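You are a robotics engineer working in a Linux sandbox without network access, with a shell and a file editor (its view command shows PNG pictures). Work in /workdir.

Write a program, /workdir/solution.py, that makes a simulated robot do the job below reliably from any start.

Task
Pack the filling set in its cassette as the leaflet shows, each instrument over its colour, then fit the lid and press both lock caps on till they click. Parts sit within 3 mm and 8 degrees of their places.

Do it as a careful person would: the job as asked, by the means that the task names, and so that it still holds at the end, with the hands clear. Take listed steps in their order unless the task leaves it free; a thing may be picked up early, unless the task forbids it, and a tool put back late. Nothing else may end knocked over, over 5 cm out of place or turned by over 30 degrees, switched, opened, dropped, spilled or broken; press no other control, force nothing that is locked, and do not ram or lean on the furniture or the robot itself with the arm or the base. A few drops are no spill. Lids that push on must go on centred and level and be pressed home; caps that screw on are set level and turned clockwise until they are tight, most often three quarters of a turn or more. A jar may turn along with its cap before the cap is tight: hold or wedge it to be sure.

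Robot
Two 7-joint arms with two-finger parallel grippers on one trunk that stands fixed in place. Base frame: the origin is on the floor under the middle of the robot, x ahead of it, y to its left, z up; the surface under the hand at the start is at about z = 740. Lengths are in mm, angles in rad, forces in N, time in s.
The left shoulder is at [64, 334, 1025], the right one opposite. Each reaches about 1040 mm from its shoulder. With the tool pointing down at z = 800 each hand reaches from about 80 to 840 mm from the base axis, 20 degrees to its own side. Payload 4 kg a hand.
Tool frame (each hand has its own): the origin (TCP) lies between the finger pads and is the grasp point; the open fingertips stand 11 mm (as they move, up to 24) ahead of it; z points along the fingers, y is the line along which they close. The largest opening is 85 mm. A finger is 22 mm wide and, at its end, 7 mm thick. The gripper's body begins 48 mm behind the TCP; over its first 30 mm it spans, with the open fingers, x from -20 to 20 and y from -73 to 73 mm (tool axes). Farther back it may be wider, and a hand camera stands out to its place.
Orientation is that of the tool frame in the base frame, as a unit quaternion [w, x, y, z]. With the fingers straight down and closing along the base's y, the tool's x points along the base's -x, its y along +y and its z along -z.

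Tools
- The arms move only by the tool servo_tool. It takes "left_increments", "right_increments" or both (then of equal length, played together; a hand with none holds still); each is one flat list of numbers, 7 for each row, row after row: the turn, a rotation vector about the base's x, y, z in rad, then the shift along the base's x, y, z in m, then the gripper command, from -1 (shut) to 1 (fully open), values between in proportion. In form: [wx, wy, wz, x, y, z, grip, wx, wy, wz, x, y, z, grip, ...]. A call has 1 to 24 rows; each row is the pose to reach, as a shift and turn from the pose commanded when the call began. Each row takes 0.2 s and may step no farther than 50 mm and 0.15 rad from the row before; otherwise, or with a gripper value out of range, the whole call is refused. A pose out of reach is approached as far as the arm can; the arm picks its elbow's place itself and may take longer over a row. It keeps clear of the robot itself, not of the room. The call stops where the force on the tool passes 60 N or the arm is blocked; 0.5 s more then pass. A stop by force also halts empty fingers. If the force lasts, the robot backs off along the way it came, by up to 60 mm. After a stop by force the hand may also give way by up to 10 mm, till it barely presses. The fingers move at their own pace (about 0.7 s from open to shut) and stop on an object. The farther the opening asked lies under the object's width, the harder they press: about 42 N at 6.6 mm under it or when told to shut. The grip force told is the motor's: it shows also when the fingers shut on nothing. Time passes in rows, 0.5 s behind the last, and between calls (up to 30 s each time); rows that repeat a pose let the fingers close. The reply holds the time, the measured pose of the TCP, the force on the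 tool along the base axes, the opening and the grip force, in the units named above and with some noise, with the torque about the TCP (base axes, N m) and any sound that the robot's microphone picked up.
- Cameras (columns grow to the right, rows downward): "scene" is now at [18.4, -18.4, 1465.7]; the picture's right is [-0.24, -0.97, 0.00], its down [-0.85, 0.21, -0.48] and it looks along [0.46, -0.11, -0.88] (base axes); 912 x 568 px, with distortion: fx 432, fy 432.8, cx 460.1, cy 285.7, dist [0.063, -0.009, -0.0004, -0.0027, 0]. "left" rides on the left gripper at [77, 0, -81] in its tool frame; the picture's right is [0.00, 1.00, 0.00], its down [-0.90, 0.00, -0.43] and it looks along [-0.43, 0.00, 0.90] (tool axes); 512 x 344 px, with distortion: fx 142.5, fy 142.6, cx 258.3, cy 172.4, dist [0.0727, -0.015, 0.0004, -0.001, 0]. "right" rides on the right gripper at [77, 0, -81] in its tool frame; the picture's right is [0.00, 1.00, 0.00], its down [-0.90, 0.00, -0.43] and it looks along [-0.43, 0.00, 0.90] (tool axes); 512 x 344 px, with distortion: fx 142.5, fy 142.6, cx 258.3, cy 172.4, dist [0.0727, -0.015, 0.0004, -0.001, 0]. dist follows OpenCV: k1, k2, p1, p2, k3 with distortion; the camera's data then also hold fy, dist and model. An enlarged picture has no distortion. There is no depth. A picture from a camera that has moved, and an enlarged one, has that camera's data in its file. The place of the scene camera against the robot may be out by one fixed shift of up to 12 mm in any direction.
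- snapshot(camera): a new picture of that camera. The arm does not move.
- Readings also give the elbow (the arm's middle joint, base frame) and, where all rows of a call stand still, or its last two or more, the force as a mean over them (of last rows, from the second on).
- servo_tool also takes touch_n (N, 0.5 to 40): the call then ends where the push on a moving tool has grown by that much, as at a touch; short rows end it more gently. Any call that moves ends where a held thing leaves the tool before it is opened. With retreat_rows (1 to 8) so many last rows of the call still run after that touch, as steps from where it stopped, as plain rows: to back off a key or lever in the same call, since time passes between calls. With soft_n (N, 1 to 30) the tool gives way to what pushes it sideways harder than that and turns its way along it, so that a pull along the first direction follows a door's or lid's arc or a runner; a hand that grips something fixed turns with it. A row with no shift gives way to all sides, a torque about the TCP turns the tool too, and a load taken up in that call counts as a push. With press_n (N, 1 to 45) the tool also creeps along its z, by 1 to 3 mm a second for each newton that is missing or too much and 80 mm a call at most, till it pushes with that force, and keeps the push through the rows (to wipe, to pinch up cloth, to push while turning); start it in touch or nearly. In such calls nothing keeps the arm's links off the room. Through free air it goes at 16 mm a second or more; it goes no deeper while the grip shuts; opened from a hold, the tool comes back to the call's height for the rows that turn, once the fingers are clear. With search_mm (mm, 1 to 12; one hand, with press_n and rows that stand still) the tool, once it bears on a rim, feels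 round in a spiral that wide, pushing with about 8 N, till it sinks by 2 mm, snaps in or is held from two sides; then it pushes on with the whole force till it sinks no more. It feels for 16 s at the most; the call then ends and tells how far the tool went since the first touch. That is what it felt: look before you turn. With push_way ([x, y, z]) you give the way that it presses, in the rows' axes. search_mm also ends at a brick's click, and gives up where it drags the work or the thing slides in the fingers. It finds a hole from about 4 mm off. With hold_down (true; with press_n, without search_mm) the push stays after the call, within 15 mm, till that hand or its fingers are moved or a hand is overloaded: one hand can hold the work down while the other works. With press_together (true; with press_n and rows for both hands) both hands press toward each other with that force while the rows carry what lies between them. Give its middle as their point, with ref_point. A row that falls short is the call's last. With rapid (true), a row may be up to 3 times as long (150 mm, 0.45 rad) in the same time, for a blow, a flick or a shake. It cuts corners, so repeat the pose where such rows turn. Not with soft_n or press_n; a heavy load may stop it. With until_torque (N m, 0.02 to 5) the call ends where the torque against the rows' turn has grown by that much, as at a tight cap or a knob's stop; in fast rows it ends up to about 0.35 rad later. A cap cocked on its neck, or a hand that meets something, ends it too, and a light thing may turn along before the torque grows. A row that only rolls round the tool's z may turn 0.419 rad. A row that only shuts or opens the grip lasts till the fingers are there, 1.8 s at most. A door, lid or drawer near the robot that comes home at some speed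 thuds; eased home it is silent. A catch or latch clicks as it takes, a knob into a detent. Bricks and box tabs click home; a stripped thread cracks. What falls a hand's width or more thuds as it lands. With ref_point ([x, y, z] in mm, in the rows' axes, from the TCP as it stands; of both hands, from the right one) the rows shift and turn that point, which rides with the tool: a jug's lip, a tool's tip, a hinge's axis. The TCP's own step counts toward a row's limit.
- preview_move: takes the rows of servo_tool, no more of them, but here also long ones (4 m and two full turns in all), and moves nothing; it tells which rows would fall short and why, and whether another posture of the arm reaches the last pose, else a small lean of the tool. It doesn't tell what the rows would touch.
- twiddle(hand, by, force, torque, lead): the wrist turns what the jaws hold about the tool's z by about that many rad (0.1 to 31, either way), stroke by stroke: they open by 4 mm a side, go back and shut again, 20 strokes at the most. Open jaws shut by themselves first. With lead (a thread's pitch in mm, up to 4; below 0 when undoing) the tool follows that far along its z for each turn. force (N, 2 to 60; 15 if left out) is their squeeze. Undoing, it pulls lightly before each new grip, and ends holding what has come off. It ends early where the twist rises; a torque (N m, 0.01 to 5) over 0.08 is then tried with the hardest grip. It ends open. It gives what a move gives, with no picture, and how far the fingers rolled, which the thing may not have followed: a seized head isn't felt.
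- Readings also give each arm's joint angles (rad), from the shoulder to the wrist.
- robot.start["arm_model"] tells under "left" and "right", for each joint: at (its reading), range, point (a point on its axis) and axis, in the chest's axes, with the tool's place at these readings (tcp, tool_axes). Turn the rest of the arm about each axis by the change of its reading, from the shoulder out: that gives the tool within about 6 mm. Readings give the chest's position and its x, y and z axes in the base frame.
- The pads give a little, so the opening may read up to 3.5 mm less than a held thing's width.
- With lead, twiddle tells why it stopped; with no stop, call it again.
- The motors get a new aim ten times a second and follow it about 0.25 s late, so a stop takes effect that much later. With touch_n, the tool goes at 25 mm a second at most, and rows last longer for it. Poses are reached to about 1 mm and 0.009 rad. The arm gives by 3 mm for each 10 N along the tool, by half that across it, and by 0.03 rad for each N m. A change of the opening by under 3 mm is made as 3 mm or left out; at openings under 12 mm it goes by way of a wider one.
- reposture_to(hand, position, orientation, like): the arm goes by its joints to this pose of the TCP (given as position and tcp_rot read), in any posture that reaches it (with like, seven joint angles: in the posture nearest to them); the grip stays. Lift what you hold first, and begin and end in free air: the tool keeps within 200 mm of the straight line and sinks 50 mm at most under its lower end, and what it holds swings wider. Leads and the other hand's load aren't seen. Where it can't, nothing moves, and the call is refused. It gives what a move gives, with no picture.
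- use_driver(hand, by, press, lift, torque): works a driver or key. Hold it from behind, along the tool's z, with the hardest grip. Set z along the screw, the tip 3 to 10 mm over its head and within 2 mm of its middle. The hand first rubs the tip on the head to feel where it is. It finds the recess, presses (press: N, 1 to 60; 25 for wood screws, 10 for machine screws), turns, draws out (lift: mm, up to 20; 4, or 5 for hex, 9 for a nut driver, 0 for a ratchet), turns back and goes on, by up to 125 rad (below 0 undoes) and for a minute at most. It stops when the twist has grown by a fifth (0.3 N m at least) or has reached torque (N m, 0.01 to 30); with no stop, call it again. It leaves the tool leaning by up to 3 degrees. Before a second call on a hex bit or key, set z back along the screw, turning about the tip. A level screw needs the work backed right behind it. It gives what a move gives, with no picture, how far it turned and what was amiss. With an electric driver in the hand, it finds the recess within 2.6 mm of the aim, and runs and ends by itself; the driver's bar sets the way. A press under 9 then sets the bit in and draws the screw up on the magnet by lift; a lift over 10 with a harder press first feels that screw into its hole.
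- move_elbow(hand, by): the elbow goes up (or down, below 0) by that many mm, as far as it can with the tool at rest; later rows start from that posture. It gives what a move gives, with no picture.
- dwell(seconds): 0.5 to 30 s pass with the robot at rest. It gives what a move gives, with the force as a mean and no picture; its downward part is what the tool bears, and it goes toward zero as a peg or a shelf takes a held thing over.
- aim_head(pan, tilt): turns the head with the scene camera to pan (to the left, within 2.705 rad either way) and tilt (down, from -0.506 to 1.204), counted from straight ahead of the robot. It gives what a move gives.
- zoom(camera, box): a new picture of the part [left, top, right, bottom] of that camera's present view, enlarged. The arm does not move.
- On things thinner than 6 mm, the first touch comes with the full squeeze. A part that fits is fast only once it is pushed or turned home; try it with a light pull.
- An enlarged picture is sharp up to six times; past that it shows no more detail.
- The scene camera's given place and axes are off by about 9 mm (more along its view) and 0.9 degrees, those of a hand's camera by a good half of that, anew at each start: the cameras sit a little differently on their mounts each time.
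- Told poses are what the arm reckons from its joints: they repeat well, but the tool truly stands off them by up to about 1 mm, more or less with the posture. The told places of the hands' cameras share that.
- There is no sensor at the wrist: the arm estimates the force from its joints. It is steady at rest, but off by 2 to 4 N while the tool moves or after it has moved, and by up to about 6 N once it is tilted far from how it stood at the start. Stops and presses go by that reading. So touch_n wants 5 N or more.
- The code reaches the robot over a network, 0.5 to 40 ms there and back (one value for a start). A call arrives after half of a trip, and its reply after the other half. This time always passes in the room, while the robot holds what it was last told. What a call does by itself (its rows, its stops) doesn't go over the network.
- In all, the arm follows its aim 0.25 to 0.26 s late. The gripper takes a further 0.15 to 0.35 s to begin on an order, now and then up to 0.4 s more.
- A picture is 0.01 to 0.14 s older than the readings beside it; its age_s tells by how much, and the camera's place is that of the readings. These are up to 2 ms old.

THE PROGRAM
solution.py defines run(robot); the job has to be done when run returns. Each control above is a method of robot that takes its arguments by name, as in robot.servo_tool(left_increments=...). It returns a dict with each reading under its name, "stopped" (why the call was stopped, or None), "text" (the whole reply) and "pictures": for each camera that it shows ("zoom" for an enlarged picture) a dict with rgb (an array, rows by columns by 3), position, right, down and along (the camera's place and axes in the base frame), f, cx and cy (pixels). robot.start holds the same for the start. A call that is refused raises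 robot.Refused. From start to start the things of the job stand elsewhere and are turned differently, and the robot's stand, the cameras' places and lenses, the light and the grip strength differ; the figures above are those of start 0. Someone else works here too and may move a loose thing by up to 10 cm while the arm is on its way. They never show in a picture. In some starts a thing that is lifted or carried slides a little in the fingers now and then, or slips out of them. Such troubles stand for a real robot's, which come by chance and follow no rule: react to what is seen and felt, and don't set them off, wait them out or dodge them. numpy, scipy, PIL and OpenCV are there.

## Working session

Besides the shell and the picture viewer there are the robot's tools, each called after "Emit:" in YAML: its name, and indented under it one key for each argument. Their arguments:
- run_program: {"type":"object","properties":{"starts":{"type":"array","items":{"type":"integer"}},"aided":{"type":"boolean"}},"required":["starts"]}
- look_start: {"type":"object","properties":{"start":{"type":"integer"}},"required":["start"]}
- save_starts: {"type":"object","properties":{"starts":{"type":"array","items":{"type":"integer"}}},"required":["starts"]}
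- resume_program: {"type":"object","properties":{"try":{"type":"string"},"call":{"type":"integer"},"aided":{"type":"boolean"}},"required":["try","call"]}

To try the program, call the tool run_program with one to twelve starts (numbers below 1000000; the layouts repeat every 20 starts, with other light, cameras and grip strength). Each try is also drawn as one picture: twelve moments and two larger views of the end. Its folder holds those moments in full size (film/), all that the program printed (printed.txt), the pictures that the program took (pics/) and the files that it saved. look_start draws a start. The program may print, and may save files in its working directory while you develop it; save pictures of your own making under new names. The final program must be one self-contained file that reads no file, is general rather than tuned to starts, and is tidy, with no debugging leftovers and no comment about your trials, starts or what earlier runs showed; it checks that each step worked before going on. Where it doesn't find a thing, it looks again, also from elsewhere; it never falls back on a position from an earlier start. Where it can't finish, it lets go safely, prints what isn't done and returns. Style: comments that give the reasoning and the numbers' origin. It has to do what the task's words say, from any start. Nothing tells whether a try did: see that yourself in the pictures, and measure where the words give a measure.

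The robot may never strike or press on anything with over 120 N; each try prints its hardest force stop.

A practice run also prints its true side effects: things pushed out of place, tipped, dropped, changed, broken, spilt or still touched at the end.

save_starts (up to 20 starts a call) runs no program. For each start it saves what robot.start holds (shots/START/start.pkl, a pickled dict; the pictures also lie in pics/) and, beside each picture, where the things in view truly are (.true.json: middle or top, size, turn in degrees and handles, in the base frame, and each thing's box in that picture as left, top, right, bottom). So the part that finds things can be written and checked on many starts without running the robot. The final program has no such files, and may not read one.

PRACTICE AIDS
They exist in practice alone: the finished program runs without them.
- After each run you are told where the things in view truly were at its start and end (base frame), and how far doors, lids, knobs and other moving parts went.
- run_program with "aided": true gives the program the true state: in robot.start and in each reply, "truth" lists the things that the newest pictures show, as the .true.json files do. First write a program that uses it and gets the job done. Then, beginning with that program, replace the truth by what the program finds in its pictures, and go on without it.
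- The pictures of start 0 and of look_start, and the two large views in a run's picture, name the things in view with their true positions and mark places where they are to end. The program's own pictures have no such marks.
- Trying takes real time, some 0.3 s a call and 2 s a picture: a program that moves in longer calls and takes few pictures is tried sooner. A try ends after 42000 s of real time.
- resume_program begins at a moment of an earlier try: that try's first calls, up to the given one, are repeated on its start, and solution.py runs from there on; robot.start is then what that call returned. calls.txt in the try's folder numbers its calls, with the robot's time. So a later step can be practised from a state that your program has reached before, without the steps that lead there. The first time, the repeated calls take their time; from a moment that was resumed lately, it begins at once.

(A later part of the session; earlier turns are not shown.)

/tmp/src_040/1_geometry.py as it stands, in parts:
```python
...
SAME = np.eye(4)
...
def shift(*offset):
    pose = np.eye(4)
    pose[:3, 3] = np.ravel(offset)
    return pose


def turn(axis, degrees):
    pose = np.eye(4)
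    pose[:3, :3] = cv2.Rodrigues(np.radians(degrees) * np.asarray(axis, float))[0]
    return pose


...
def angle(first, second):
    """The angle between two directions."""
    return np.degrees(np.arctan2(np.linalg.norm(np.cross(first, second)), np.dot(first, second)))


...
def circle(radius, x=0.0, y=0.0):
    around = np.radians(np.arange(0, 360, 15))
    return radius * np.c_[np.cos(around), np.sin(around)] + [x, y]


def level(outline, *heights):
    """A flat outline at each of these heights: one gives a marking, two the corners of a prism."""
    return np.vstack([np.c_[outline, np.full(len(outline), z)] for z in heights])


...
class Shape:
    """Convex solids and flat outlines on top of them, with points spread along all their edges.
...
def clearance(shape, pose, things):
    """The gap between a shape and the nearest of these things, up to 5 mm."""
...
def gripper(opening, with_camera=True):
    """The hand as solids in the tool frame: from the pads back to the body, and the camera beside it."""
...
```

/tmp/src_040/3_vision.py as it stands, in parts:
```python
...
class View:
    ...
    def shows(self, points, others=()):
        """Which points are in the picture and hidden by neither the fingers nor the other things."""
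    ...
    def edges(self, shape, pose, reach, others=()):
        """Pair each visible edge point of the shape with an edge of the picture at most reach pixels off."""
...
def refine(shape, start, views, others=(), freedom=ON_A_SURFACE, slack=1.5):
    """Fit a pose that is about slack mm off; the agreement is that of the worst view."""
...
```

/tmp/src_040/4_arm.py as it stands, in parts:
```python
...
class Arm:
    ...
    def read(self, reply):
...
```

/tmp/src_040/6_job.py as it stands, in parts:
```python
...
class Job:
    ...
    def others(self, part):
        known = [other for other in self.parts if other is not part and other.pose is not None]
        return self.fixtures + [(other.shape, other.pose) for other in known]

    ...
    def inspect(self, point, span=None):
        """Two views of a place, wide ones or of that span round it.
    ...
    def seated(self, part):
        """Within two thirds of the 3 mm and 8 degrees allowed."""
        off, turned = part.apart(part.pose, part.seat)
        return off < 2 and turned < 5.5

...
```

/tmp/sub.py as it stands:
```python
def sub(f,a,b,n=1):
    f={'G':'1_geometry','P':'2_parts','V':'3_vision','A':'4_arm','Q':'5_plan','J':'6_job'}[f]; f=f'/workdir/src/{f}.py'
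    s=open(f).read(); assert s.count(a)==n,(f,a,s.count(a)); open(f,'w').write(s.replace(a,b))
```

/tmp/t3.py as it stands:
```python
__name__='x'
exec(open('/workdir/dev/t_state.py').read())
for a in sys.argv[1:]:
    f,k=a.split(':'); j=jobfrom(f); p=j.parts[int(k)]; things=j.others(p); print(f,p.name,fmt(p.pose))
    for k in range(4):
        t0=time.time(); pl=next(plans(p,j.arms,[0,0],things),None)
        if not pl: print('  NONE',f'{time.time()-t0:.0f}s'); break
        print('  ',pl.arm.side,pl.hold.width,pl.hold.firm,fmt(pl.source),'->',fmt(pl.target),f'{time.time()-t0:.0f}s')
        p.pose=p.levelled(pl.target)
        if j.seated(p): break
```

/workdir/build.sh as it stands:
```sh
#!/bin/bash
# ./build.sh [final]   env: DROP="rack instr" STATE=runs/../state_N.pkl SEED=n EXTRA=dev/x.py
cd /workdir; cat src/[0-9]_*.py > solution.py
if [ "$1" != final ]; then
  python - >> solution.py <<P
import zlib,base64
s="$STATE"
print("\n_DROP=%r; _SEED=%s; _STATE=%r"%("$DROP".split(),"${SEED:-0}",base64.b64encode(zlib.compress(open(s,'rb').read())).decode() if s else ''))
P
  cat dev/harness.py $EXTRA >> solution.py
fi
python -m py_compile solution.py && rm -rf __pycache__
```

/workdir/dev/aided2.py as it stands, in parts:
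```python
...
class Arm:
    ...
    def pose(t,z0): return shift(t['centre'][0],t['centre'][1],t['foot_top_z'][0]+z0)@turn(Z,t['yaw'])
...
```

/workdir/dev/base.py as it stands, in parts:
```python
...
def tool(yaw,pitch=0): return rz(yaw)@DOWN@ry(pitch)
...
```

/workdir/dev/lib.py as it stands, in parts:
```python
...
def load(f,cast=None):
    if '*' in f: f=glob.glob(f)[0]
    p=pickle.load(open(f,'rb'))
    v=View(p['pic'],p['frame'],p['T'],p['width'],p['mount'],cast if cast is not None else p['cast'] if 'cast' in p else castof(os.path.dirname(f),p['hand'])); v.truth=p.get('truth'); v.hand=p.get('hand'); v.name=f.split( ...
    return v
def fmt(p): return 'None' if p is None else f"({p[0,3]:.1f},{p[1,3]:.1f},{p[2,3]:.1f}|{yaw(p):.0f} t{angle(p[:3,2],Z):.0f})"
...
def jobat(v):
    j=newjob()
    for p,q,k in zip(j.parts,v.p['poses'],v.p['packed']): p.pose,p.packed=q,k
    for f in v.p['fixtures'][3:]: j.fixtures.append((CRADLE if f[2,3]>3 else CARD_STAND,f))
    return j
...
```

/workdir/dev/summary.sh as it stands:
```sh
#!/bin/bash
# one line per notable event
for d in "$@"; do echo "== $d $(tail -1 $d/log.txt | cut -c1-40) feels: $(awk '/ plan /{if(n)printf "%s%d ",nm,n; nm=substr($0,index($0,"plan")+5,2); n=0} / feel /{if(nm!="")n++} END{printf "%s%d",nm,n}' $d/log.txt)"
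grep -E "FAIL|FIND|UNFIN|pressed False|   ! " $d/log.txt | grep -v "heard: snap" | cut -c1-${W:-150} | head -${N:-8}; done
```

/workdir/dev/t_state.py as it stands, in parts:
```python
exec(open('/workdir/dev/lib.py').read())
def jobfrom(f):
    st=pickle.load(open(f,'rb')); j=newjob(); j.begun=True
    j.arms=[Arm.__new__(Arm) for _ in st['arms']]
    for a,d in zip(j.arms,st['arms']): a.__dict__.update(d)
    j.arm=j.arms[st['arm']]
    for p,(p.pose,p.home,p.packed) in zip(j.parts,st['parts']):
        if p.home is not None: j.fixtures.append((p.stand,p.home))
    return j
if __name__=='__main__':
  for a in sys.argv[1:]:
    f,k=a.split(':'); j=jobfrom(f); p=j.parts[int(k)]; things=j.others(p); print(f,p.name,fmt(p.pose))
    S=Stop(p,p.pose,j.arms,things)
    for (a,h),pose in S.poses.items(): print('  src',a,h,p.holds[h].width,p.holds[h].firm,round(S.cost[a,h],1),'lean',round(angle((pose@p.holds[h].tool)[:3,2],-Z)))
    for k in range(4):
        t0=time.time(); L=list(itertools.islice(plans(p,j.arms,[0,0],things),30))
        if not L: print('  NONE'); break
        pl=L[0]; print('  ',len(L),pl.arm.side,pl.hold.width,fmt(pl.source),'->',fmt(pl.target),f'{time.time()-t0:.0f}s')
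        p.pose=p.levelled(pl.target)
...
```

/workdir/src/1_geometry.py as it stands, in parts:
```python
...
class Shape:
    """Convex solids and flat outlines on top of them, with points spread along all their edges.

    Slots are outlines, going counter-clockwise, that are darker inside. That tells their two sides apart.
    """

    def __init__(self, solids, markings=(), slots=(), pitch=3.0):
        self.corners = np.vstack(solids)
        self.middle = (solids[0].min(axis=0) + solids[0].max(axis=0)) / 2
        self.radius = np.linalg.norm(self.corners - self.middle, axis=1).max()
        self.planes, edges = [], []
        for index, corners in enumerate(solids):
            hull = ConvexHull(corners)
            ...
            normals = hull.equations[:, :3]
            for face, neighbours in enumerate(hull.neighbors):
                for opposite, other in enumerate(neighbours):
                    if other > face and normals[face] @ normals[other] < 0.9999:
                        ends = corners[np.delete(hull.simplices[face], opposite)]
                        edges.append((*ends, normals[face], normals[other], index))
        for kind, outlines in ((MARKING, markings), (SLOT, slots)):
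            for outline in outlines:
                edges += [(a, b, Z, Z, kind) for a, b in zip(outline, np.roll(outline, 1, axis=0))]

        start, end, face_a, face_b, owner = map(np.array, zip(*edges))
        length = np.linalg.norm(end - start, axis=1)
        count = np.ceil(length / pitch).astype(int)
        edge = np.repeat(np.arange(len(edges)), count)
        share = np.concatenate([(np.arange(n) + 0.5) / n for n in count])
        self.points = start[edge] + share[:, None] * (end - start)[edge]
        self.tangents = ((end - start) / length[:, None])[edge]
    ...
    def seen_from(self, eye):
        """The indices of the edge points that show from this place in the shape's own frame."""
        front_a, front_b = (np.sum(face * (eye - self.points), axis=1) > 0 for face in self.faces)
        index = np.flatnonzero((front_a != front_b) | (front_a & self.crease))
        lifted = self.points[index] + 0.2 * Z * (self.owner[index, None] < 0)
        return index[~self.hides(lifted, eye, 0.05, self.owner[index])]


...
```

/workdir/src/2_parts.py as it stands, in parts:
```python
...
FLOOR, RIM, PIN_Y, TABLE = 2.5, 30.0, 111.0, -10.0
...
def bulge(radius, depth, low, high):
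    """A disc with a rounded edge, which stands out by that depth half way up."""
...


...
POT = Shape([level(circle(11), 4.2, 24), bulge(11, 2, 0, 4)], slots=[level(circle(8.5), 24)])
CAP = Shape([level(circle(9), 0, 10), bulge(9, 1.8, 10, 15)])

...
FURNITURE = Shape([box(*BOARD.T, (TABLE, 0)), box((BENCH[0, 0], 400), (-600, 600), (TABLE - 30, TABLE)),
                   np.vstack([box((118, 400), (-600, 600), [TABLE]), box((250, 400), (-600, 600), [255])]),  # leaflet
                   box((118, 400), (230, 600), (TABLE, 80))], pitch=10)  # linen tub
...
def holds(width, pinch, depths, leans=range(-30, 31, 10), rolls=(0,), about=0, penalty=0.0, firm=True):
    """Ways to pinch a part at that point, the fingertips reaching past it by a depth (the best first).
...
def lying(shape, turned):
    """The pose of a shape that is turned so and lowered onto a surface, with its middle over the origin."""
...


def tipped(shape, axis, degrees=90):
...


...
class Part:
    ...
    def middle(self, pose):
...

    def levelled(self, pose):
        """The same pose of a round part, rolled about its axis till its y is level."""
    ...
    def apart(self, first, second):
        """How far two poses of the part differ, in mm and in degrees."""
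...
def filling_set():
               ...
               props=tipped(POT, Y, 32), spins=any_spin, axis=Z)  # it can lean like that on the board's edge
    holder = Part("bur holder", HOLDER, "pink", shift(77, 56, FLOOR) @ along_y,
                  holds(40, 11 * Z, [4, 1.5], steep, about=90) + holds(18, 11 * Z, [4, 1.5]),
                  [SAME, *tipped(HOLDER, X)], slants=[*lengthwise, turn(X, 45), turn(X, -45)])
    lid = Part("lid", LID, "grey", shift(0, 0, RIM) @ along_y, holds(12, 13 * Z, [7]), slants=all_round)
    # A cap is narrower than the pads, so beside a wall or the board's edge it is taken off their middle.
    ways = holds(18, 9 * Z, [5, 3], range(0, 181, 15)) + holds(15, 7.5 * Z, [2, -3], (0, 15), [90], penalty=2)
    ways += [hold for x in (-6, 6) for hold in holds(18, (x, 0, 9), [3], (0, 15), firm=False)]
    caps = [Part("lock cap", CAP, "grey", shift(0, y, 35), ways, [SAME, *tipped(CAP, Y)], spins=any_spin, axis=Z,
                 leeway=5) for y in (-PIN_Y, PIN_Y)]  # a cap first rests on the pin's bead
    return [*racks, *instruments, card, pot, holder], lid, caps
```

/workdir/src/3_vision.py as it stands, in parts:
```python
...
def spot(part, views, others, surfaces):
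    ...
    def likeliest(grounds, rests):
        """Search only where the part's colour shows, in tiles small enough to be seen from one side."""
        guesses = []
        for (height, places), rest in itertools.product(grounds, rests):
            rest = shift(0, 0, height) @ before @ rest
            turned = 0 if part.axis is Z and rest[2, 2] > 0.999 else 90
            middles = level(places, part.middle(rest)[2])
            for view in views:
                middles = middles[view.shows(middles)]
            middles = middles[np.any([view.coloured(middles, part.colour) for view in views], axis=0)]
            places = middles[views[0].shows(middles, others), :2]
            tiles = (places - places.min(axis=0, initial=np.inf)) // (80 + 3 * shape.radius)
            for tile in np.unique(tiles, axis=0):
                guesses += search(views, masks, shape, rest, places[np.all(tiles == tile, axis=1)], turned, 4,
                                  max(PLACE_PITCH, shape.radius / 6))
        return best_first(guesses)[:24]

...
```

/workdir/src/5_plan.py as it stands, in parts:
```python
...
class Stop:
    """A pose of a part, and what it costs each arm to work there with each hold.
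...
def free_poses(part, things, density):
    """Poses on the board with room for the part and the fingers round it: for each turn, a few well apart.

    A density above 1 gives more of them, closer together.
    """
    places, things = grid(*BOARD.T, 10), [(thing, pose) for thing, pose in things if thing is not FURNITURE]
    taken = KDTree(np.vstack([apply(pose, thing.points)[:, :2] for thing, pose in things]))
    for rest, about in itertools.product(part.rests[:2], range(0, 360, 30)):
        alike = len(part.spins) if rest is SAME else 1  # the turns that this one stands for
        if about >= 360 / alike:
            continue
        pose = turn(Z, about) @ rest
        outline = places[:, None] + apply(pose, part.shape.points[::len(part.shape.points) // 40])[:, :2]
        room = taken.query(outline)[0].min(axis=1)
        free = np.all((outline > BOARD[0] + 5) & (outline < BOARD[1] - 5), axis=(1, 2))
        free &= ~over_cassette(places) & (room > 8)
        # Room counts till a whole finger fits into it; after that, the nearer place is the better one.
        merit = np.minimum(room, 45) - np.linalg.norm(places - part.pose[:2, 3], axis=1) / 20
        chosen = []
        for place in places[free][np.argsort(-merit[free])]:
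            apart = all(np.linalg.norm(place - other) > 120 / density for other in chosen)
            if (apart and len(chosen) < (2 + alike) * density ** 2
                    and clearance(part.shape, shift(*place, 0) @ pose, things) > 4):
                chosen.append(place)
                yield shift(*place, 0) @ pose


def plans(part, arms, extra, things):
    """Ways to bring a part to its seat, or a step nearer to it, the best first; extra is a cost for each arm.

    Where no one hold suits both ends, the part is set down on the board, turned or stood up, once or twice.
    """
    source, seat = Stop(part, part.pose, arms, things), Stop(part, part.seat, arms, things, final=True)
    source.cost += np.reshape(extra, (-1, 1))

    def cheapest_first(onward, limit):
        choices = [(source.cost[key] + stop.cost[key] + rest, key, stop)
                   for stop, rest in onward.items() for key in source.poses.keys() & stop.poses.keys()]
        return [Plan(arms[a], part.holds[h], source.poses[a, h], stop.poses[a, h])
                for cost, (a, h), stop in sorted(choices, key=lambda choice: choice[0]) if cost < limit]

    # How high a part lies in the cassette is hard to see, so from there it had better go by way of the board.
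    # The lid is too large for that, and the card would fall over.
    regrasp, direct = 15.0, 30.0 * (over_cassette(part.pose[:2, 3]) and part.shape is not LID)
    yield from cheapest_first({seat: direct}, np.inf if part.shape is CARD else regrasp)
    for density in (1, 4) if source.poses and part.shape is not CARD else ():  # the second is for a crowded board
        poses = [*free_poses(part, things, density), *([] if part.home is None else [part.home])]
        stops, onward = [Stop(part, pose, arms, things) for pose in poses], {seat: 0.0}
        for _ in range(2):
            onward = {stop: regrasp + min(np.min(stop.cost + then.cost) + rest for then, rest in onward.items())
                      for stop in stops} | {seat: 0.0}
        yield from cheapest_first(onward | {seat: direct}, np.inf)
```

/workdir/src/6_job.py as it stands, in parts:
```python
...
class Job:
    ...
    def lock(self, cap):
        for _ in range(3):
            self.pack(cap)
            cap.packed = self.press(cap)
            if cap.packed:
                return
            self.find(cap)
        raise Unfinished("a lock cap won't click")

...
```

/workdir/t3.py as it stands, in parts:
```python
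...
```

```bash
cd /workdir && python - <<'E'
exec(open('/tmp/sub.py').read())
sub('G','''    """Convex solids and flat outlines on top of them, with points spread along all their edges.

    Slots are outlines, going counter-clockwise, that are darker inside. That tells their two sides apart.
''','''    """Convex solids and flat outlines on top of them or underneath, with points spread along all their edges.

    Slots are outlines, going counter-clockwise, that are darker inside. That tells their two sides apart.
''')
sub('G','''                edges += [(a, b, Z, Z, kind) for a, b in zip(outline, np.roll(outline, 1, axis=0))]''','''                facing = Z if outline[0, 2] > 0 else -Z
                edges += [(a, b, facing, facing, kind) for a, b in zip(outline, np.roll(outline, 1, axis=0))]''')
sub('G','''self.points[index] + 0.2 * Z * (self.owner[index, None] < 0)''','''self.points[index] + 0.2 * self.faces[0][index] * (self.owner[index, None] < 0)''')
sub('P','''CAP = Shape([level(circle(9), 0, 10), bulge(9, 1.8, 10, 15)])''','''CAP = Shape([level(circle(9), 0, 10), bulge(9, 1.8, 10, 15)], markings=[level(circle(5), 0)])  # with its bore''')
sub('P','''    caps = [Part("lock cap", CAP, "grey", shift(0, y, 35), ways, [SAME, *tipped(CAP, Y)], spins=any_spin, axis=Z,
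                 leeway=5) for y in (-PIN_Y, PIN_Y)]  # a cap first rests on the pin's bead''','''    ways += holds(18, 5 * Z, [3], [135])  # to turn it back onto its side when it has landed on its top
    rests = [SAME, *tipped(CAP, Y), lying(CAP, turn(Y, 180))]
    caps = [Part("lock cap", CAP, "grey", shift(0, y, 35), ways, rests, spins=any_spin, axis=Z,
                 leeway=5) for y in (-PIN_Y, PIN_Y)]  # a cap first rests on the pin's bead''')
sub('V','part.axis is Z and rest[2, 2] > 0.999','part.axis is Z and abs(rest[2, 2]) > 0.999')
E
cat dev/t_find.py; grep -nE "DROP|FIND|plan" runs/039_start313/log.txt | tail -32 | cut -c1-170
```

```text
exec(open('/workdir/dev/lib.py').read())
# usage: t_find.py rundir partindex n1 n2 ...  (n = first picture of a pair)
d=sys.argv[1]; k=int(sys.argv[2]); ims=[]
for n in map(int,sys.argv[3:]):
    V=[load(f'{d}/{m:03d}_*.pkl') for m in (n,n+1)]; j=jobat(V[0]); j.begun=True; p=j.parts[k]
    t=time.time(); pt=apply(V[0].camera,[0,0,250])*[1,1,0]
    F=j.candidates(p,pt,V)
    print(n,f'{time.time()-t:.0f}s',[f'{f.agreement:.2f}'+fmt(f.pose) for f in F[:3]],[(a.round().tolist(),b,c) for a,b,c in trueof(p,V)])
    ims+=[draw(v,[(p.shape,f.pose) for f in F[:1]],1) for v in V]
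sheet(ims,'/tmp/a.png',2)
634:[1452 2053.6] FIND lock cap (-121.0,19.5,0.0|-0.0 t0) [([-120, 20, 7], 97.0, 180), ([-177, 233, 7], -50.0, 0)]
635:[1453 2053.6] plan lock cap right (-121.0,19.5,0.0|-0.0 t0) (0.0,-111.0,35.0|-30.0 t0) w 18 lean 15 15
670:[1630 2221.9] FIND lock cap (-120.8,19.0,0.0|-0.0 t0) [([-119, 18, 7], 98.0, 180), ([-177, 233, 7], -50.0, 0)]
671:[1631 2221.9] plan lock cap right (-120.8,19.0,0.0|-150.0 t0) (0.0,-111.0,35.0|-150.0 t0) w 18 lean 0 0
706:[1802 2384.1] FIND lock cap (-120.3,18.6,0.0|-0.0 t0) [([-119, 19, 7], 98.0, 180), ([-177, 233, 7], -50.0, 0)]
707:[1803 2384.1] plan lock cap right (-120.3,18.6,0.0|30.0 t0) (0.0,-111.0,35.0|30.0 t0) w 18 lean 0 0
742:[1960 2535.1] FIND lock cap (-120.0,18.0,0.0|-0.0 t0) [([-118, 18, 7], 98.0, 180), ([-177, 233, 7], -50.0, 0)]
743:[1961 2535.1] plan lock cap right (-120.0,18.0,0.0|150.0 t0) (0.0,-111.0,35.0|-90.0 t0) w 18 lean 15 15
778:[2147 2717.2] FIND lock cap (-119.0,18.0,0.0|-0.0 t0) [([-118, 18, 7], 96.0, 180), ([-177, 233, 7], -50.0, 0)]
779:[2148 2717.2] plan lock cap right (-119.0,18.0,0.0|-0.0 t0) (0.0,-111.0,35.0|-30.0 t0) w 18 lean 15 15
814:[2318 2879.7] FIND lock cap (-118.3,18.2,0.0|-0.0 t0) [([-117, 18, 7], 97.0, 180), ([-177, 233, 7], -50.0, 0)]
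815:[2319 2879.7] plan lock cap right (-118.3,18.2,0.0|30.0 t0) (0.0,-111.0,35.0|30.0 t0) w 18 lean 0 0
854:[2520 3067.2] FIND lock cap (-117.7,17.7,0.0|-0.0 t0) [([-116, 18, 7], 98.0, 180), ([-177, 233, 7], -50.0, 0)]
855:[2521 3067.2] plan lock cap right (-117.7,17.7,0.0|-150.0 t0) (0.0,-111.0,35.0|-150.0 t0) w 18 lean 0 0
890:[2688 3226.3] FIND lock cap (-116.6,17.4,0.0|0.0 t0) [([-116, 18, 7], 98.0, 180), ([-177, 233, 7], -50.0, 0)]
891:[2689 3226.3] plan lock cap right (-116.6,17.4,0.0|150.0 t0) (0.0,-111.0,35.0|-90.0 t0) w 18 lean 15 15
926:[2876 3410.5] FIND lock cap (-116.7,16.3,0.0|0.0 t0) [([-116, 17, 7], 96.0, 180), ([-177, 233, 7], -50.0, 0)]
927:[2877 3410.5] plan lock cap right (-116.7,16.3,0.0|0.0 t0) (0.0,-111.0,35.0|-30.0 t0) w 18 lean 15 15
962:[3053 3578.3] FIND lock cap (-116.8,16.4,0.0|-0.0 t0) [([-116, 16, 7], 97.0, 180), ([-177, 233, 7], -50.0, 0)]
963:[3054 3578.3] plan lock cap right (-116.8,16.4,0.0|30.0 t0) (0.0,-111.0,35.0|30.0 t0) w 18 lean 0 0
998:[3215 3732.4] FIND lock cap (-116.3,15.9,0.0|0.0 t0) [([-115, 16, 7], 97.0, 180), ([-177, 233, 7], -50.0, 0)]
999:[3216 3732.4] plan lock cap right (-116.3,15.9,0.0|-180.0 t0) (0.0,-111.0,35.0|-150.0 t0) w 18 lean 0 0
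1034:[3394 3900.4] FIND lock cap (-116.3,15.7,0.0|0.0 t0) [([-115, 16, 7], 99.0, 180), ([-177, 233, 7], -50.0, 0)]
1035:[3395 3900.4] plan lock cap right (-116.3,15.7,0.0|150.0 t0) (0.0,-111.0,35.0|-90.0 t0) w 18 lean 15 15
1070:[3581 4082.5] FIND lock cap (-116.4,16.2,0.0|0.0 t0) [([-115, 16, 7], 98.0, 180), ([-177, 233, 7], -50.0, 0)]
1071:[3582 4082.5] plan lock cap right (-116.4,16.2,0.0|0.0 t0) (0.0,-111.0,35.0|-30.0 t0) w 18 lean 15 15
1106:[3760 4251.9] FIND lock cap (-117.5,15.9,0.0|-0.0 t0) [([-116, 16, 7], 99.0, 180), ([-177, 233, 7], -50.0, 0)]
1107:[3761 4251.9] plan lock cap right (-117.5,15.9,0.0|30.0 t0) (0.0,-111.0,35.0|30.0 t0) w 18 lean 0 0
1142:[3932 4414.2] FIND lock cap (-117.1,15.1,0.0|0.0 t0) [([-115, 15, 7], 98.0, 180), ([-177, 233, 7], -50.0, 0)]
1143:[3933 4414.2] plan lock cap right (-117.1,15.1,0.0|-150.0 t0) (0.0,-111.0,35.0|-150.0 t0) w 18 lean 0 0
1178:[4109 4579.6] FIND lock cap (-116.1,14.6,0.0|0.0 t0) [([-115, 15, 7], 98.0, 180), ([-177, 233, 7], -50.0, 0)]
1179:[4110 4579.6] plan lock cap right (-116.1,14.6,0.0|150.0 t0) (0.0,-111.0,35.0|-90.0 t0) w 18 lean 15 15
```

```bash
cd /workdir && export OMP_NUM_THREADS=1; grep -nE "DROP|spot.*lock" runs/039_start313/log.txt | tail -24 | cut -c1-100 | head -8; python dev/t_find.py runs/039_start313 12 261 254 247 
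cat > /tmp/t5.py <<'E'
exec(open('/workdir/dev/lib.py').read())
# upright vs upside-down score of the caps in the survey views
UP=lying(CAP,turn(Y,180)); D=[]
for d in sorted(glob.glob('runs/038_start*')+glob.glob('runs/039_start*')):
    F=sorted(glob.glob(d+'/*sight_notched.pkl')); j=jobat(load(F[0]))
    I=[f for f in sorted(glob.glob(d+'/*inspect.pkl')) if f<F[0]][:8]; V=[load(f) for f in I]
    out=[]
    for p in j.caps:
        best=[0,0]
        for k in range(0,8,2):
            if all(v.shows(p.middle(p.pose)[None])[0] for v in V[k:k+2]):
                for i,r in enumerate((SAME,UP)): best[i]=max(best[i],refine(CAP,p.pose@r,V[k:k+2],j.others(p),slack=2).agreement)
        out.append(np.round(best,2).tolist())
    print(d[-3:],out,end='; ')
E
python /tmp/t5.py
```

```text
317:[ 578  863.6] DROP
426:[ 740 1239.0] DROP
453:[ 784 1300.0] DROP
494:[ 873 1469.0] DROP
520:[ 917 1548.5] DROP
525:[ 924 1558.8]    spot #172 lock cap ['0.65(-122.8,22.2,0.0|-143.4 t0)', '0.20(23.1,-190.8,9.0|-9
561:[1099 1723.4]    spot #177 lock cap ['0.69(-121.7,20.5,0.0|29.1 t0)', '0.49(-192.6,-66.4,9.0|3.2
597:[1275 1888.8]    spot #182 lock cap ['0.69(-121.5,19.8,0.0|29.0 t0)', '0.41(-192.8,-61.1,9.0|-0.
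261 4s ['0.68(-116.0,14.5,0.0|-150 t0)', '0.39(-190.4,-67.9,9.0|-162 t90)', '0.15(-4.3,-112.6,35.0|-0 t0)'] [([-115.0, 15.0, 7.0], 98.0, 180), ([-177.0, 233.0, 7.0], -50.0, 0)]
254 3s ['0.18(-71.8,27.2,42.0|-90 t90)', '0.16(-122.1,12.5,9.0|29 t90)', '0.02(-69.0,40.6,42.0|-87 t90)'] [([-116.0, 16.0, 7.0], 99.0, 180), ([-177.0, 233.0, 7.0], -50.0, 0), ([3.0, -111.0, 67.0], 99.0, 180)]
247 3s ['0.69(-117.0,16.2,0.0|153 t0)', '0.34(-65.1,21.3,42.0|92 t90)', '0.25(-64.3,-4.0,42.0|90 t90)'] [([-115.0, 16.0, 7.0], 98.0, 180), ([-177.0, 233.0, 7.0], -50.0, 0)]
200 [[0.66, 0.57], [0.66, 0.53]]; 201 [[0.65, 0.56], [0.61, 0.55]]; 202 [[0.68, 0.55], [0.66, 0.56]]; 203 [[0.61, 0.61], [0.63, 0.6]]; 204 [[0.64, 0.58], [0.6, 0.56]]; 205 [[0.65, 0.57], [0.62, 0.53]]; 206 [[0.76, 0.6], [0.66, 0.6]]; 207 [[0.69, 0.61], [0.63, 0.58]]; 208 [[0.65, 0.55], [0.59, 0.55]]; 209 [[0.64, 0.55], [0.64, 0.59]]; 210 [[0.68, 0.57], [0.67, 0.59]]; 211 [[0.67, 0.55], [0.66, 0.55]]; 300 [[0.68, 0.57], [0.66, 0.62]]; 301 [[0.7, 0.58], [0.69, 0.62]]; 302 [[0.67, 0.6], [0.63, 0.57]]; 303 [[0.7, 0.57], [0.66, 0.6]]; 304 [[0.68, 0.59], [0.62, 0.56]]; 305 [[0.6, 0.55], [0.57, 0.52]]; 312 [[0.68, 0.59], [0.61, 0.56]]; 313 [[0.68, 0.58], [0.67, 0.53]]; 315 [[0.67, 0.59], [0.62, 0.62]]; 317 [[0.68, 0.57], [0.61, 0.59]]; 318 [[0.64, 0.54], [0.63, 0.53]]; 319 [[0.7, 0.6], [0.68, 0.59]]; 
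```

```bash
cd /workdir && export OMP_NUM_THREADS=1; cat > /tmp/t5.py <<'E'
exec(open('/workdir/dev/lib.py').read())
UP=lying(CAP,turn(Y,180))
def cap(r,n): return Shape([level(circle(9), 0, 10), bulge(9, 1.8, 10, 15)], markings=[level(circle(r), 0)]*n)
S=[cap(5,1),cap(4.5,4),cap(5,4),cap(5.5,4)]
for n,xy in ((171,(-122.8,22.2)),(176,(-121.7,20.5)),(181,(-121.5,19.8)),(246,(-117,16)),(261,(-116,14.5))):
    V=[load(f'runs/039_start313/{m:03d}_*.pkl') for m in (n,n+1)]
    print(n,V[0].name,round(refine(CAP,shift(*xy,0),V,slack=2).agreement,2),[round(refine(s,shift(*xy,0)@UP,V,slack=2).agreement,2) for s in S])
R=[]
for d in sorted(glob.glob('runs/038_start*')):
    F=sorted(glob.glob(d+'/*sight_notched.pkl')); j=jobat(load(F[0]))
    I=[f for f in sorted(glob.glob(d+'/*inspect.pkl')) if f<F[0]][:8]; V=[load(f) for f in I]
    for p in j.caps:
        for k in range(0,8,2):
            if all(v.shows(p.middle(p.pose)[None])[0] for v in V[k:k+2]):
                R.append([refine(CAP,p.pose,V[k:k+2],slack=2).agreement]+[refine(s,p.pose@UP,V[k:k+2],slack=2).agreement for s in S])
R=np.array(R); print(len(R),R.mean(0),(R[:,:1]-R[:,1:]).min(0))
E
python /tmp/t5.py
```

```text
171 313/171_inspect 0.62 [np.float64(0.74), np.float64(0.7), np.float64(0.77), np.float64(0.69)]
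176 313/176_inspect 0.68 [np.float64(0.69), np.float64(0.68), np.float64(0.68), np.float64(0.73)]
181 313/181_inspect 0.65 [np.float64(0.66), np.float64(0.68), np.float64(0.68), np.float64(0.68)]
246 313/246_inspect 0.68 [np.float64(0.66), np.float64(0.71), np.float64(0.7), np.float64(0.72)]
261 313/261_inspect 0.67 [np.float64(0.65), np.float64(0.7), np.float64(0.69), np.float64(0.75)]
36 [0.65 0.56 0.38 0.38 0.42] [-0.09  0.1   0.1   0.08]
```

```bash
cd /workdir && python - <<'E'
exec(open('/tmp/sub.py').read())
sub('P','''CAP = Shape([level(circle(9), 0, 10), bulge(9, 1.8, 10, 15)], markings=[level(circle(5), 0)])  # with its bore''','''# Only its bore tells which way up a cap stands, so that counts four times.
CAP = Shape([level(circle(9), 0, 10), bulge(9, 1.8, 10, 15)], markings=[level(circle(5.3), 0)] * 4)''')
E
export OMP_NUM_THREADS=1; python dev/t_find.py runs/039_start313 12 171 176 181 246 261; ls runs/039_start313/state_9*; cat > /tmp/t6.py <<'E'
__name__='x'
exec(open('/workdir/dev/t_state.py').read())
j=jobfrom('runs/039_start313/state_924.pkl'); p=j.parts[12]; things=j.others(p); p.pose=p.pose@p.rests[3]
for k in range(4):
    t0=time.time(); pl=next(plans(p,j.arms,[0,0],things),None)
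    if not pl: print('  NONE',f'{time.time()-t0:.0f}s'); break
    print('  ',pl.arm.side,pl.hold.width,pl.hold.firm,fmt(pl.source),'->',fmt(pl.target),f'{time.time()-t0:.0f}s')
    p.pose=p.levelled(pl.target)
    if j.seated(p): break
E
python /tmp/t6.py
```

```text
171 5s ['0.78(-121.3,21.4,15.0|-145 t180)', '0.17(-3.9,-110.2,35.0|-2 t0)', '0.12(-133.1,34.6,9.0|132 t90)'] [([-121.0, 21.0, 7.0], 102.0, 180), ([-177.0, 233.0, 7.0], -50.0, 0)]
176 5s ['0.76(-121.7,20.9,15.0|28 t180)', '0.42(-189.2,-65.7,9.0|-3 t90)', '0.18(-5.0,-111.9,35.0|-2 t0)'] [([-120.0, 20.0, 7.0], 99.0, 180), ([-177.0, 233.0, 7.0], -50.0, 0)]
181 4s ['0.74(-121.3,20.2,15.0|26 t180)', '0.41(-182.2,-59.5,9.0|0 t90)', '0.13(0.3,-113.5,35.0|-0 t0)'] [([-120.0, 20.0, 7.0], 98.0, 180), ([-177.0, 233.0, 7.0], -50.0, 0)]
246 4s ['0.76(-116.3,16.6,15.0|148 t180)', '0.40(-174.6,-67.7,9.0|170 t90)', '0.11(-1.3,-114.4,35.0|1 t0)'] [([-115.0, 16.0, 7.0], 98.0, 180), ([-177.0, 233.0, 7.0], -50.0, 0)]
261 5s ['0.76(-116.0,15.2,15.0|-149 t180)', '0.39(-181.8,-67.8,9.0|-177 t90)', '0.15(-4.3,-112.6,35.0|-0 t0)'] [([-115.0, 15.0, 7.0], 98.0, 180), ([-177.0, 233.0, 7.0], -50.0, 0)]
runs/039_start313/state_904.pkl
runs/039_start313/state_924.pkl
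runs/039_start313/state_93.pkl
  NONE 288s
```

```bash
cd /workdir && export OMP_NUM_THREADS=1; cat > /tmp/t6.py <<'E'
__name__='x'
exec(open('/workdir/dev/t_state.py').read())
j=jobfrom('runs/039_start313/state_924.pkl'); p=j.parts[12]; things=j.others(p); p.pose=p.pose@p.rests[3]
print(fmt(p.pose))
desc=lambda h:(h,p.holds[h].width,round(angle(p.holds[h].tool[:3,2],-Z)))
S=Stop(p,p.pose,j.arms,things); print('src',sorted({desc(h) for a,h in S.poses}))
L=list(free_poses(p,things,1)); print(len(L))
for pose in L[:2]+L[14:50:6]:
    S=Stop(p,pose,j.arms,things); print(fmt(pose),sorted({desc(h)[1:] for a,h in S.poses}))
for r in p.rests:
    print([(desc(h),round(float(clearance(gripper(18),r@p.holds[h].tool,[(FURNITURE,shift(100,0,0))])),1)) for h in (len(p.holds)-1,)], round(angle((r@p.holds[-1].tool)[:3,2],-Z)))
E
python /tmp/t6.py
```

```text
(-122.8,22.2,15.0|-0 t180)
src [(24, 18, 180), (25, 18, 180), (48, 18, 165), (49, 18, 165), (50, 18, 180), (51, 18, 180)]
46
(-158.0,20.0,0.0|-0 t0) [(18, 0), (18, 15), (18, 30), (18, 45)]
(-138.0,140.0,0.0|-0 t0) [(18, 0), (18, 15), (18, 30), (18, 45)]
(-142.3,137.5,9.0|30 t90) [(15, 90), (18, 45), (18, 60), (18, 75), (18, 90), (18, 105)]
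(-138.0,135.0,9.0|90 t90) [(15, 90), (18, 45), (18, 60), (18, 90), (18, 105), (18, 120)]
(-123.7,137.5,9.0|150 t90) [(15, 90), (18, 90), (18, 105), (18, 120), (18, 135)]
(-133.7,142.5,9.0|-150 t90) [(15, 90), (18, 75), (18, 90), (18, 105), (18, 120), (18, 135)]
(-138.0,145.0,9.0|-90 t90) [(15, 90), (18, 60), (18, 75), (18, 90), (18, 120), (18, 135)]
(-142.3,142.5,9.0|-30 t90) [(15, 90), (18, 45), (18, 60), (18, 75), (18, 90)]
[((69, 18, 135), -13.6)] 135
[((69, 18, 135), -14.9)] 135
[((69, 18, 135), 0.7)] 45
[((69, 18, 135), 1.7)] 45
```

```bash
cd /workdir && python - <<'E'
exec(open('/tmp/sub.py').read())
sub('Q','''    for rest, about in itertools.product(part.rests[:2], range(0, 360, 30)):
        alike = len(part.spins) if rest is SAME else 1  # the turns that this one stands for
        if about >= 360 / alike:
            continue
''','''    for rest, about in itertools.product(part.rests, range(0, 360, 30)):
        # How many turns this one stands for. On its side, the part's other side supplies half of them.
        alike = len(part.spins) if abs(rest[2, 2]) > 0.999 else 2
        if about >= 360 / alike:
            continue
''')
sub('Q','(2 + alike) * density ** 2','(2 + alike) * density')
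sub('Q','turned or stood up, once or twice.','turned or stood up, up to three times.')
sub('Q','for _ in range(2):','for _ in range(3):')
E
export OMP_NUM_THREADS=1; python /tmp/t3.py runs/039_start302/state_103.pkl:0 runs/039_start303/state_156.pkl:1 runs/039_start318/state_156.pkl:1 & 
cat > /tmp/t6.py <<'E'
__name__='x'
exec(open('/workdir/dev/t_state.py').read())
j=jobfrom('runs/039_start313/state_924.pkl'); p=j.parts[12]; things=j.others(p); p.pose=p.pose@p.rests[3]
for k in range(6):
    t0=time.time(); pl=next(plans(p,j.arms,[0,0],things),None)
    if not pl: print('  NONE',f'{time.time()-t0:.0f}s'); break
    print(' cap ',pl.arm.side,pl.hold.width,pl.hold.firm,fmt(pl.source),'->',fmt(pl.target),f'{time.time()-t0:.0f}s')
    p.pose=p.levelled(pl.target)
    if j.seated(p): break
E
python /tmp/t6.py; wait
```

```text
runs/039_start302/state_103.pkl notched rack (-15.3,5.8,8.5|0 t90)
   right 19 True (-15.3,5.8,8.5|0 t90) -> (-100.0,-143.5,6.0|150 t90) 4s
   left 61.8 True (-100.0,-143.5,6.0|150 t90) -> (-98.0,-130.0,0.0|-30 t0) 4s
   right 12 True (-98.0,-130.0,0.0|-30 t0) -> (-15.0,-42.0,2.5|-0 t0) 0s
runs/039_start303/state_156.pkl notched rack (-18.6,36.4,18.5|179 t123)
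   right 19 True (-18.6,36.4,18.5|179 t123) -> (-171.5,38.0,6.0|120 t90) 5s
   left 19 True (-171.5,38.0,6.0|120 t90) -> (-138.0,116.0,6.0|117 t90) 5s
   left 61.8 True (-138.0,116.0,6.0|-76 t90) -> (-158.0,-20.0,0.0|90 t0) 4s
   right 12 True (-158.0,-20.0,0.0|-90 t0) -> (-15.0,42.0,2.5|180 t0) 0s
runs/039_start318/state_156.pkl notched rack (-109.0,56.9,30.0|-86 t105)
   right 19 True (-109.0,56.9,30.0|94 t105) -> (-150.0,-143.5,6.0|150 t90) 4s
   left 19 True (-150.0,-143.5,6.0|150 t90) -> (-138.0,116.0,6.0|117 t90) 4s
   left 61.8 True (-138.0,116.0,6.0|117 t90) -> (-148.0,-130.0,0.0|-30 t0) 4s
   left 12 True (-148.0,-130.0,0.0|-30 t0) -> (-15.0,42.0,2.5|-0 t0) 0s
 cap  left 18 True (-122.8,22.2,15.0|-30 t180) -> (-18.0,180.0,15.0|-30 t180) 37s
 cap  left 18 True (-18.0,180.0,15.0|-120 t180) -> (69.5,255.7,9.0|-120 t90) 28s
 cap  left 15 True (69.5,255.7,9.0|-112 t90) -> (-20.5,175.7,9.0|-102 t90) 27s
 cap  left 18 True (-20.5,175.7,9.0|-120 t90) -> (-138.0,-140.0,0.0|30 t0) 27s
 cap  right 18 True (-138.0,-140.0,0.0|-150 t0) -> (0.0,-111.0,35.0|-150 t0) 1s
```

```bash
cd /workdir && cat /tmp/st.py dev/x_stop.py; STATE=runs/039_start303/state_156.pkl EXTRA="/tmp/st.py dev/x_stop.py" ./build.sh
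```

```text
_STOP="instr"

_pack3 = Job.pack
def _p3(j, part):
    if _STOP in part.name: raise Unfinished('stop')
    _pack3(j, part)
Job.pack = _p3
```

Emit:
resume_program:
  try: "039_start303"
  call: 156
  aided: true

```text
start 303: the program ran to its end; ended at 571 s after 230 calls; force stops 0; side effects: none; picture: runs/041_start303/film.png
truly, at the start (base frame, mm): small bur holder middle [402.0, -169.0, 762.0], turned 95.0 degrees; small steel pot middle [308.0, -272.0, 762.0], turned 30.0 degrees; indicator card middle [341.0, -150.0, 762.0], turned -90.0 degrees; notched rack middle [388.0, -30.0, 759.0], turned 0.0 degrees; notched rack middle [348.0, 11.0, 759.0], turned -8.0 degrees; red handled mirror middle [411.0, -341.0, 763.0], turned -90.0 degrees; orange handled probe middle [501.0, -340.0, 763.0], turned -90.0 degrees; yellow handled probe middle [590.0, -340.0, 763.0], turned -90.0 degrees; green handled excavator middle [366.0, -327.0, 763.0], turned -90.0 degrees; blue handled plugger middle [546.0, -327.0, 763.0], turned -90.0 degrees; purple handled burnisher middle [456.0, -327.0, 763.0], turned -90.0 degrees; slotted steel lid middle [499.0, 153.0, 760.0], turned 0.0 degrees; lock cap middle [338.0, 185.0, 757.0], turned -90.0 degrees; lock cap middle [340.0, 144.0, 757.0], turned 26.0 degrees; filling set cassette middle [524.0, -85.0, 771.0], turned -90.0 degrees; leaflet middle [754.0, -87.0, 873.0], turned -89.0 degrees
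truly, at the end (base frame, mm): small bur holder middle [402.0, -169.0, 762.0], turned 95.0 degrees; small steel pot middle [308.0, -272.0, 762.0], turned 30.0 degrees; indicator card middle [341.0, -150.0, 762.0], turned -90.0 degrees; notched rack middle [509.0, -127.0, 762.0], turned -90.0 degrees; notched rack middle [509.0, -43.0, 762.0], turned -90.0 degrees; red handled mirror middle [411.0, -342.0, 763.0], turned -90.0 degrees; orange handled probe middle [501.0, -341.0, 763.0], turned -90.0 degrees; yellow handled probe middle [590.0, -340.0, 763.0], turned -90.0 degrees; green handled excavator middle [366.0, -327.0, 763.0], turned -90.0 degrees; blue handled plugger middle [546.0, -327.0, 763.0], turned -90.0 degrees; purple handled burnisher middle [456.0, -327.0, 763.0], turned -90.0 degrees; slotted steel lid middle [499.0, 153.0, 760.0], turned 0.0 degrees; lock cap middle [338.0, 185.0, 757.0], turned -90.0 degrees; lock cap middle [340.0, 144.0, 757.0], turned 26.0 degrees; orange t-shirt middle [775.0, 320.0, 779.0], its own corners (two of the hem, then the upper outer ends) [[694.0, 325.0, 746.0], [770.0, 343.0, 745.0], [791.0, 222.0, 745.0], [714.0, 393.0, 747.0]], the middle of its top edge [867.0, 267.0, 746.0], 17% lying open; linen tub middle [766.0, 310.0, 782.0], turned -90.0 degrees
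Stopped: stop
Not done: red instrument, orange instrument, yellow instrument, green instrument, blue instrument, purple instrument, card, pot, bur holder, lid, lock cap, lock cap
```

```bash
cd /workdir && N=12 dev/summary.sh runs/041_start303; STATE=runs/039_start313/state_924.pkl ./build.sh
```

```text
== runs/041_start303 [ 386  570.9] end 558s feels: no1 no1 no1 no1
[ 226  349.2] TAKE FAILED notched rack
[ 239  361.8] FIND notched rack (-137.7,115.9,6.0|-180.0 t90) [([-16, -42, 12], -90.0, 0), ([-138, 125, 6], 146.0, 90)]
[ 259  399.8] TAKE FAILED notched rack
[ 272  412.6] FIND notched rack (-136.0,104.3,6.0|-179.3 t90) [([-16, -42, 12], -90.0, 0), ([-137, 114, 6], 148.0, 90)]
[ 290  446.8]    ! servo_tool stopped in row 3 (left hand): the held thing left the tool; the commanded pose is now the measured one ['stopped in row 
[ 290  446.8]    MOVE FAILED [  0.34  -0.87 -24.91] [-0.11  0.21  0.24] [0.267, 0.723, 0.091, 2.257, -1.63, 0.824, -0.244]
[ 290  446.8] LOWER FAILED notched rack 25.1
[ 306  463.7] FIND notched rack (-128.2,102.4,6.0|-174.4 t90) [([-15, -42, 12], -90.0, 0), ([-129, 112, 6], 149.0, 90)]
```

Emit:
resume_program:
  try: "039_start313"
  call: 924
  aided: true

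```text
start 313: the program ran to its end; ended at 1568 s after 5 calls; force stops 0; side effects: none; picture: runs/042_start313/film.png
truly, at the start (base frame, mm): small bur holder middle [341.0, -100.0, 762.0], turned -90.0 degrees; small steel pot middle [539.0, -194.0, 762.0], turned 156.0 degrees; indicator card middle [291.0, -100.0, 762.0], turned -90.0 degrees; notched rack middle [338.0, 20.0, 759.0], turned 0.0 degrees; notched rack middle [288.0, 20.0, 759.0], turned 0.0 degrees; red handled mirror middle [361.0, -291.0, 763.0], turned -90.0 degrees; orange handled probe middle [451.0, -290.0, 763.0], turned -90.0 degrees; yellow handled probe middle [540.0, -289.0, 763.0], turned -90.0 degrees; green handled excavator middle [316.0, -277.0, 763.0], turned -90.0 degrees; blue handled plugger middle [496.0, -277.0, 763.0], turned -90.0 degrees; purple handled burnisher middle [406.0, -277.0, 763.0], turned -90.0 degrees; slotted steel lid middle [449.0, 203.0, 760.0], turned 0.0 degrees; lock cap middle [284.0, 119.0, 757.0], turned 93.0 degrees; lock cap middle [297.0, 198.0, 757.0], turned -50.0 degrees; leaflet middle [692.0, -47.0, 873.0], turned -91.0 degrees; filling set cassette middle [474.0, -35.0, 771.0], turned -90.0 degrees
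truly, at the end (base frame, mm): small bur holder middle [552.0, 22.0, 765.0], turned 90.0 degrees; small steel pot middle [552.0, -98.0, 765.0], turned 43.0 degrees; indicator card middle [551.0, -41.0, 765.0], turned -90.0 degrees; notched rack middle [460.0, 8.0, 762.0], turned -90.0 degrees; notched rack middle [460.0, -77.0, 762.0], turned -90.0 degrees; red handled mirror middle [400.0, -50.0, 766.0], turned -90.0 degrees; orange handled probe middle [424.0, -48.0, 766.0], turned -90.0 degrees; yellow handled probe middle [449.0, -47.0, 766.0], turned -90.0 degrees; green handled excavator middle [472.0, -34.0, 766.0], turned -90.0 degrees; blue handled plugger middle [496.0, -35.0, 766.0], turned -90.0 degrees; purple handled burnisher middle [520.0, -35.0, 766.0], turned -90.0 degrees; slotted steel lid middle [475.0, -35.0, 790.0], turned -90.0 degrees; lock cap middle [353.0, -14.0, 757.0], turned 102.0 degrees; lock cap middle [297.0, 198.0, 757.0], turned -50.0 degrees; orange t-shirt middle [725.0, 370.0, 779.0], its own corners (two of the hem, then the upper outer ends) [[644.0, 375.0, 746.0], [720.0, 393.0, 745.0], [741.0, 272.0, 745.0], [664.0, 443.0, 747.0]], the middle of its top edge [817.0, 318.0, 746.0], 17% lying open; linen tub middle [716.0, 360.0, 782.0], turned -90.0 degrees
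Stopped: the purple instrument can't be gripped where it lies
Not done: purple instrument, lock cap, lock cap
```

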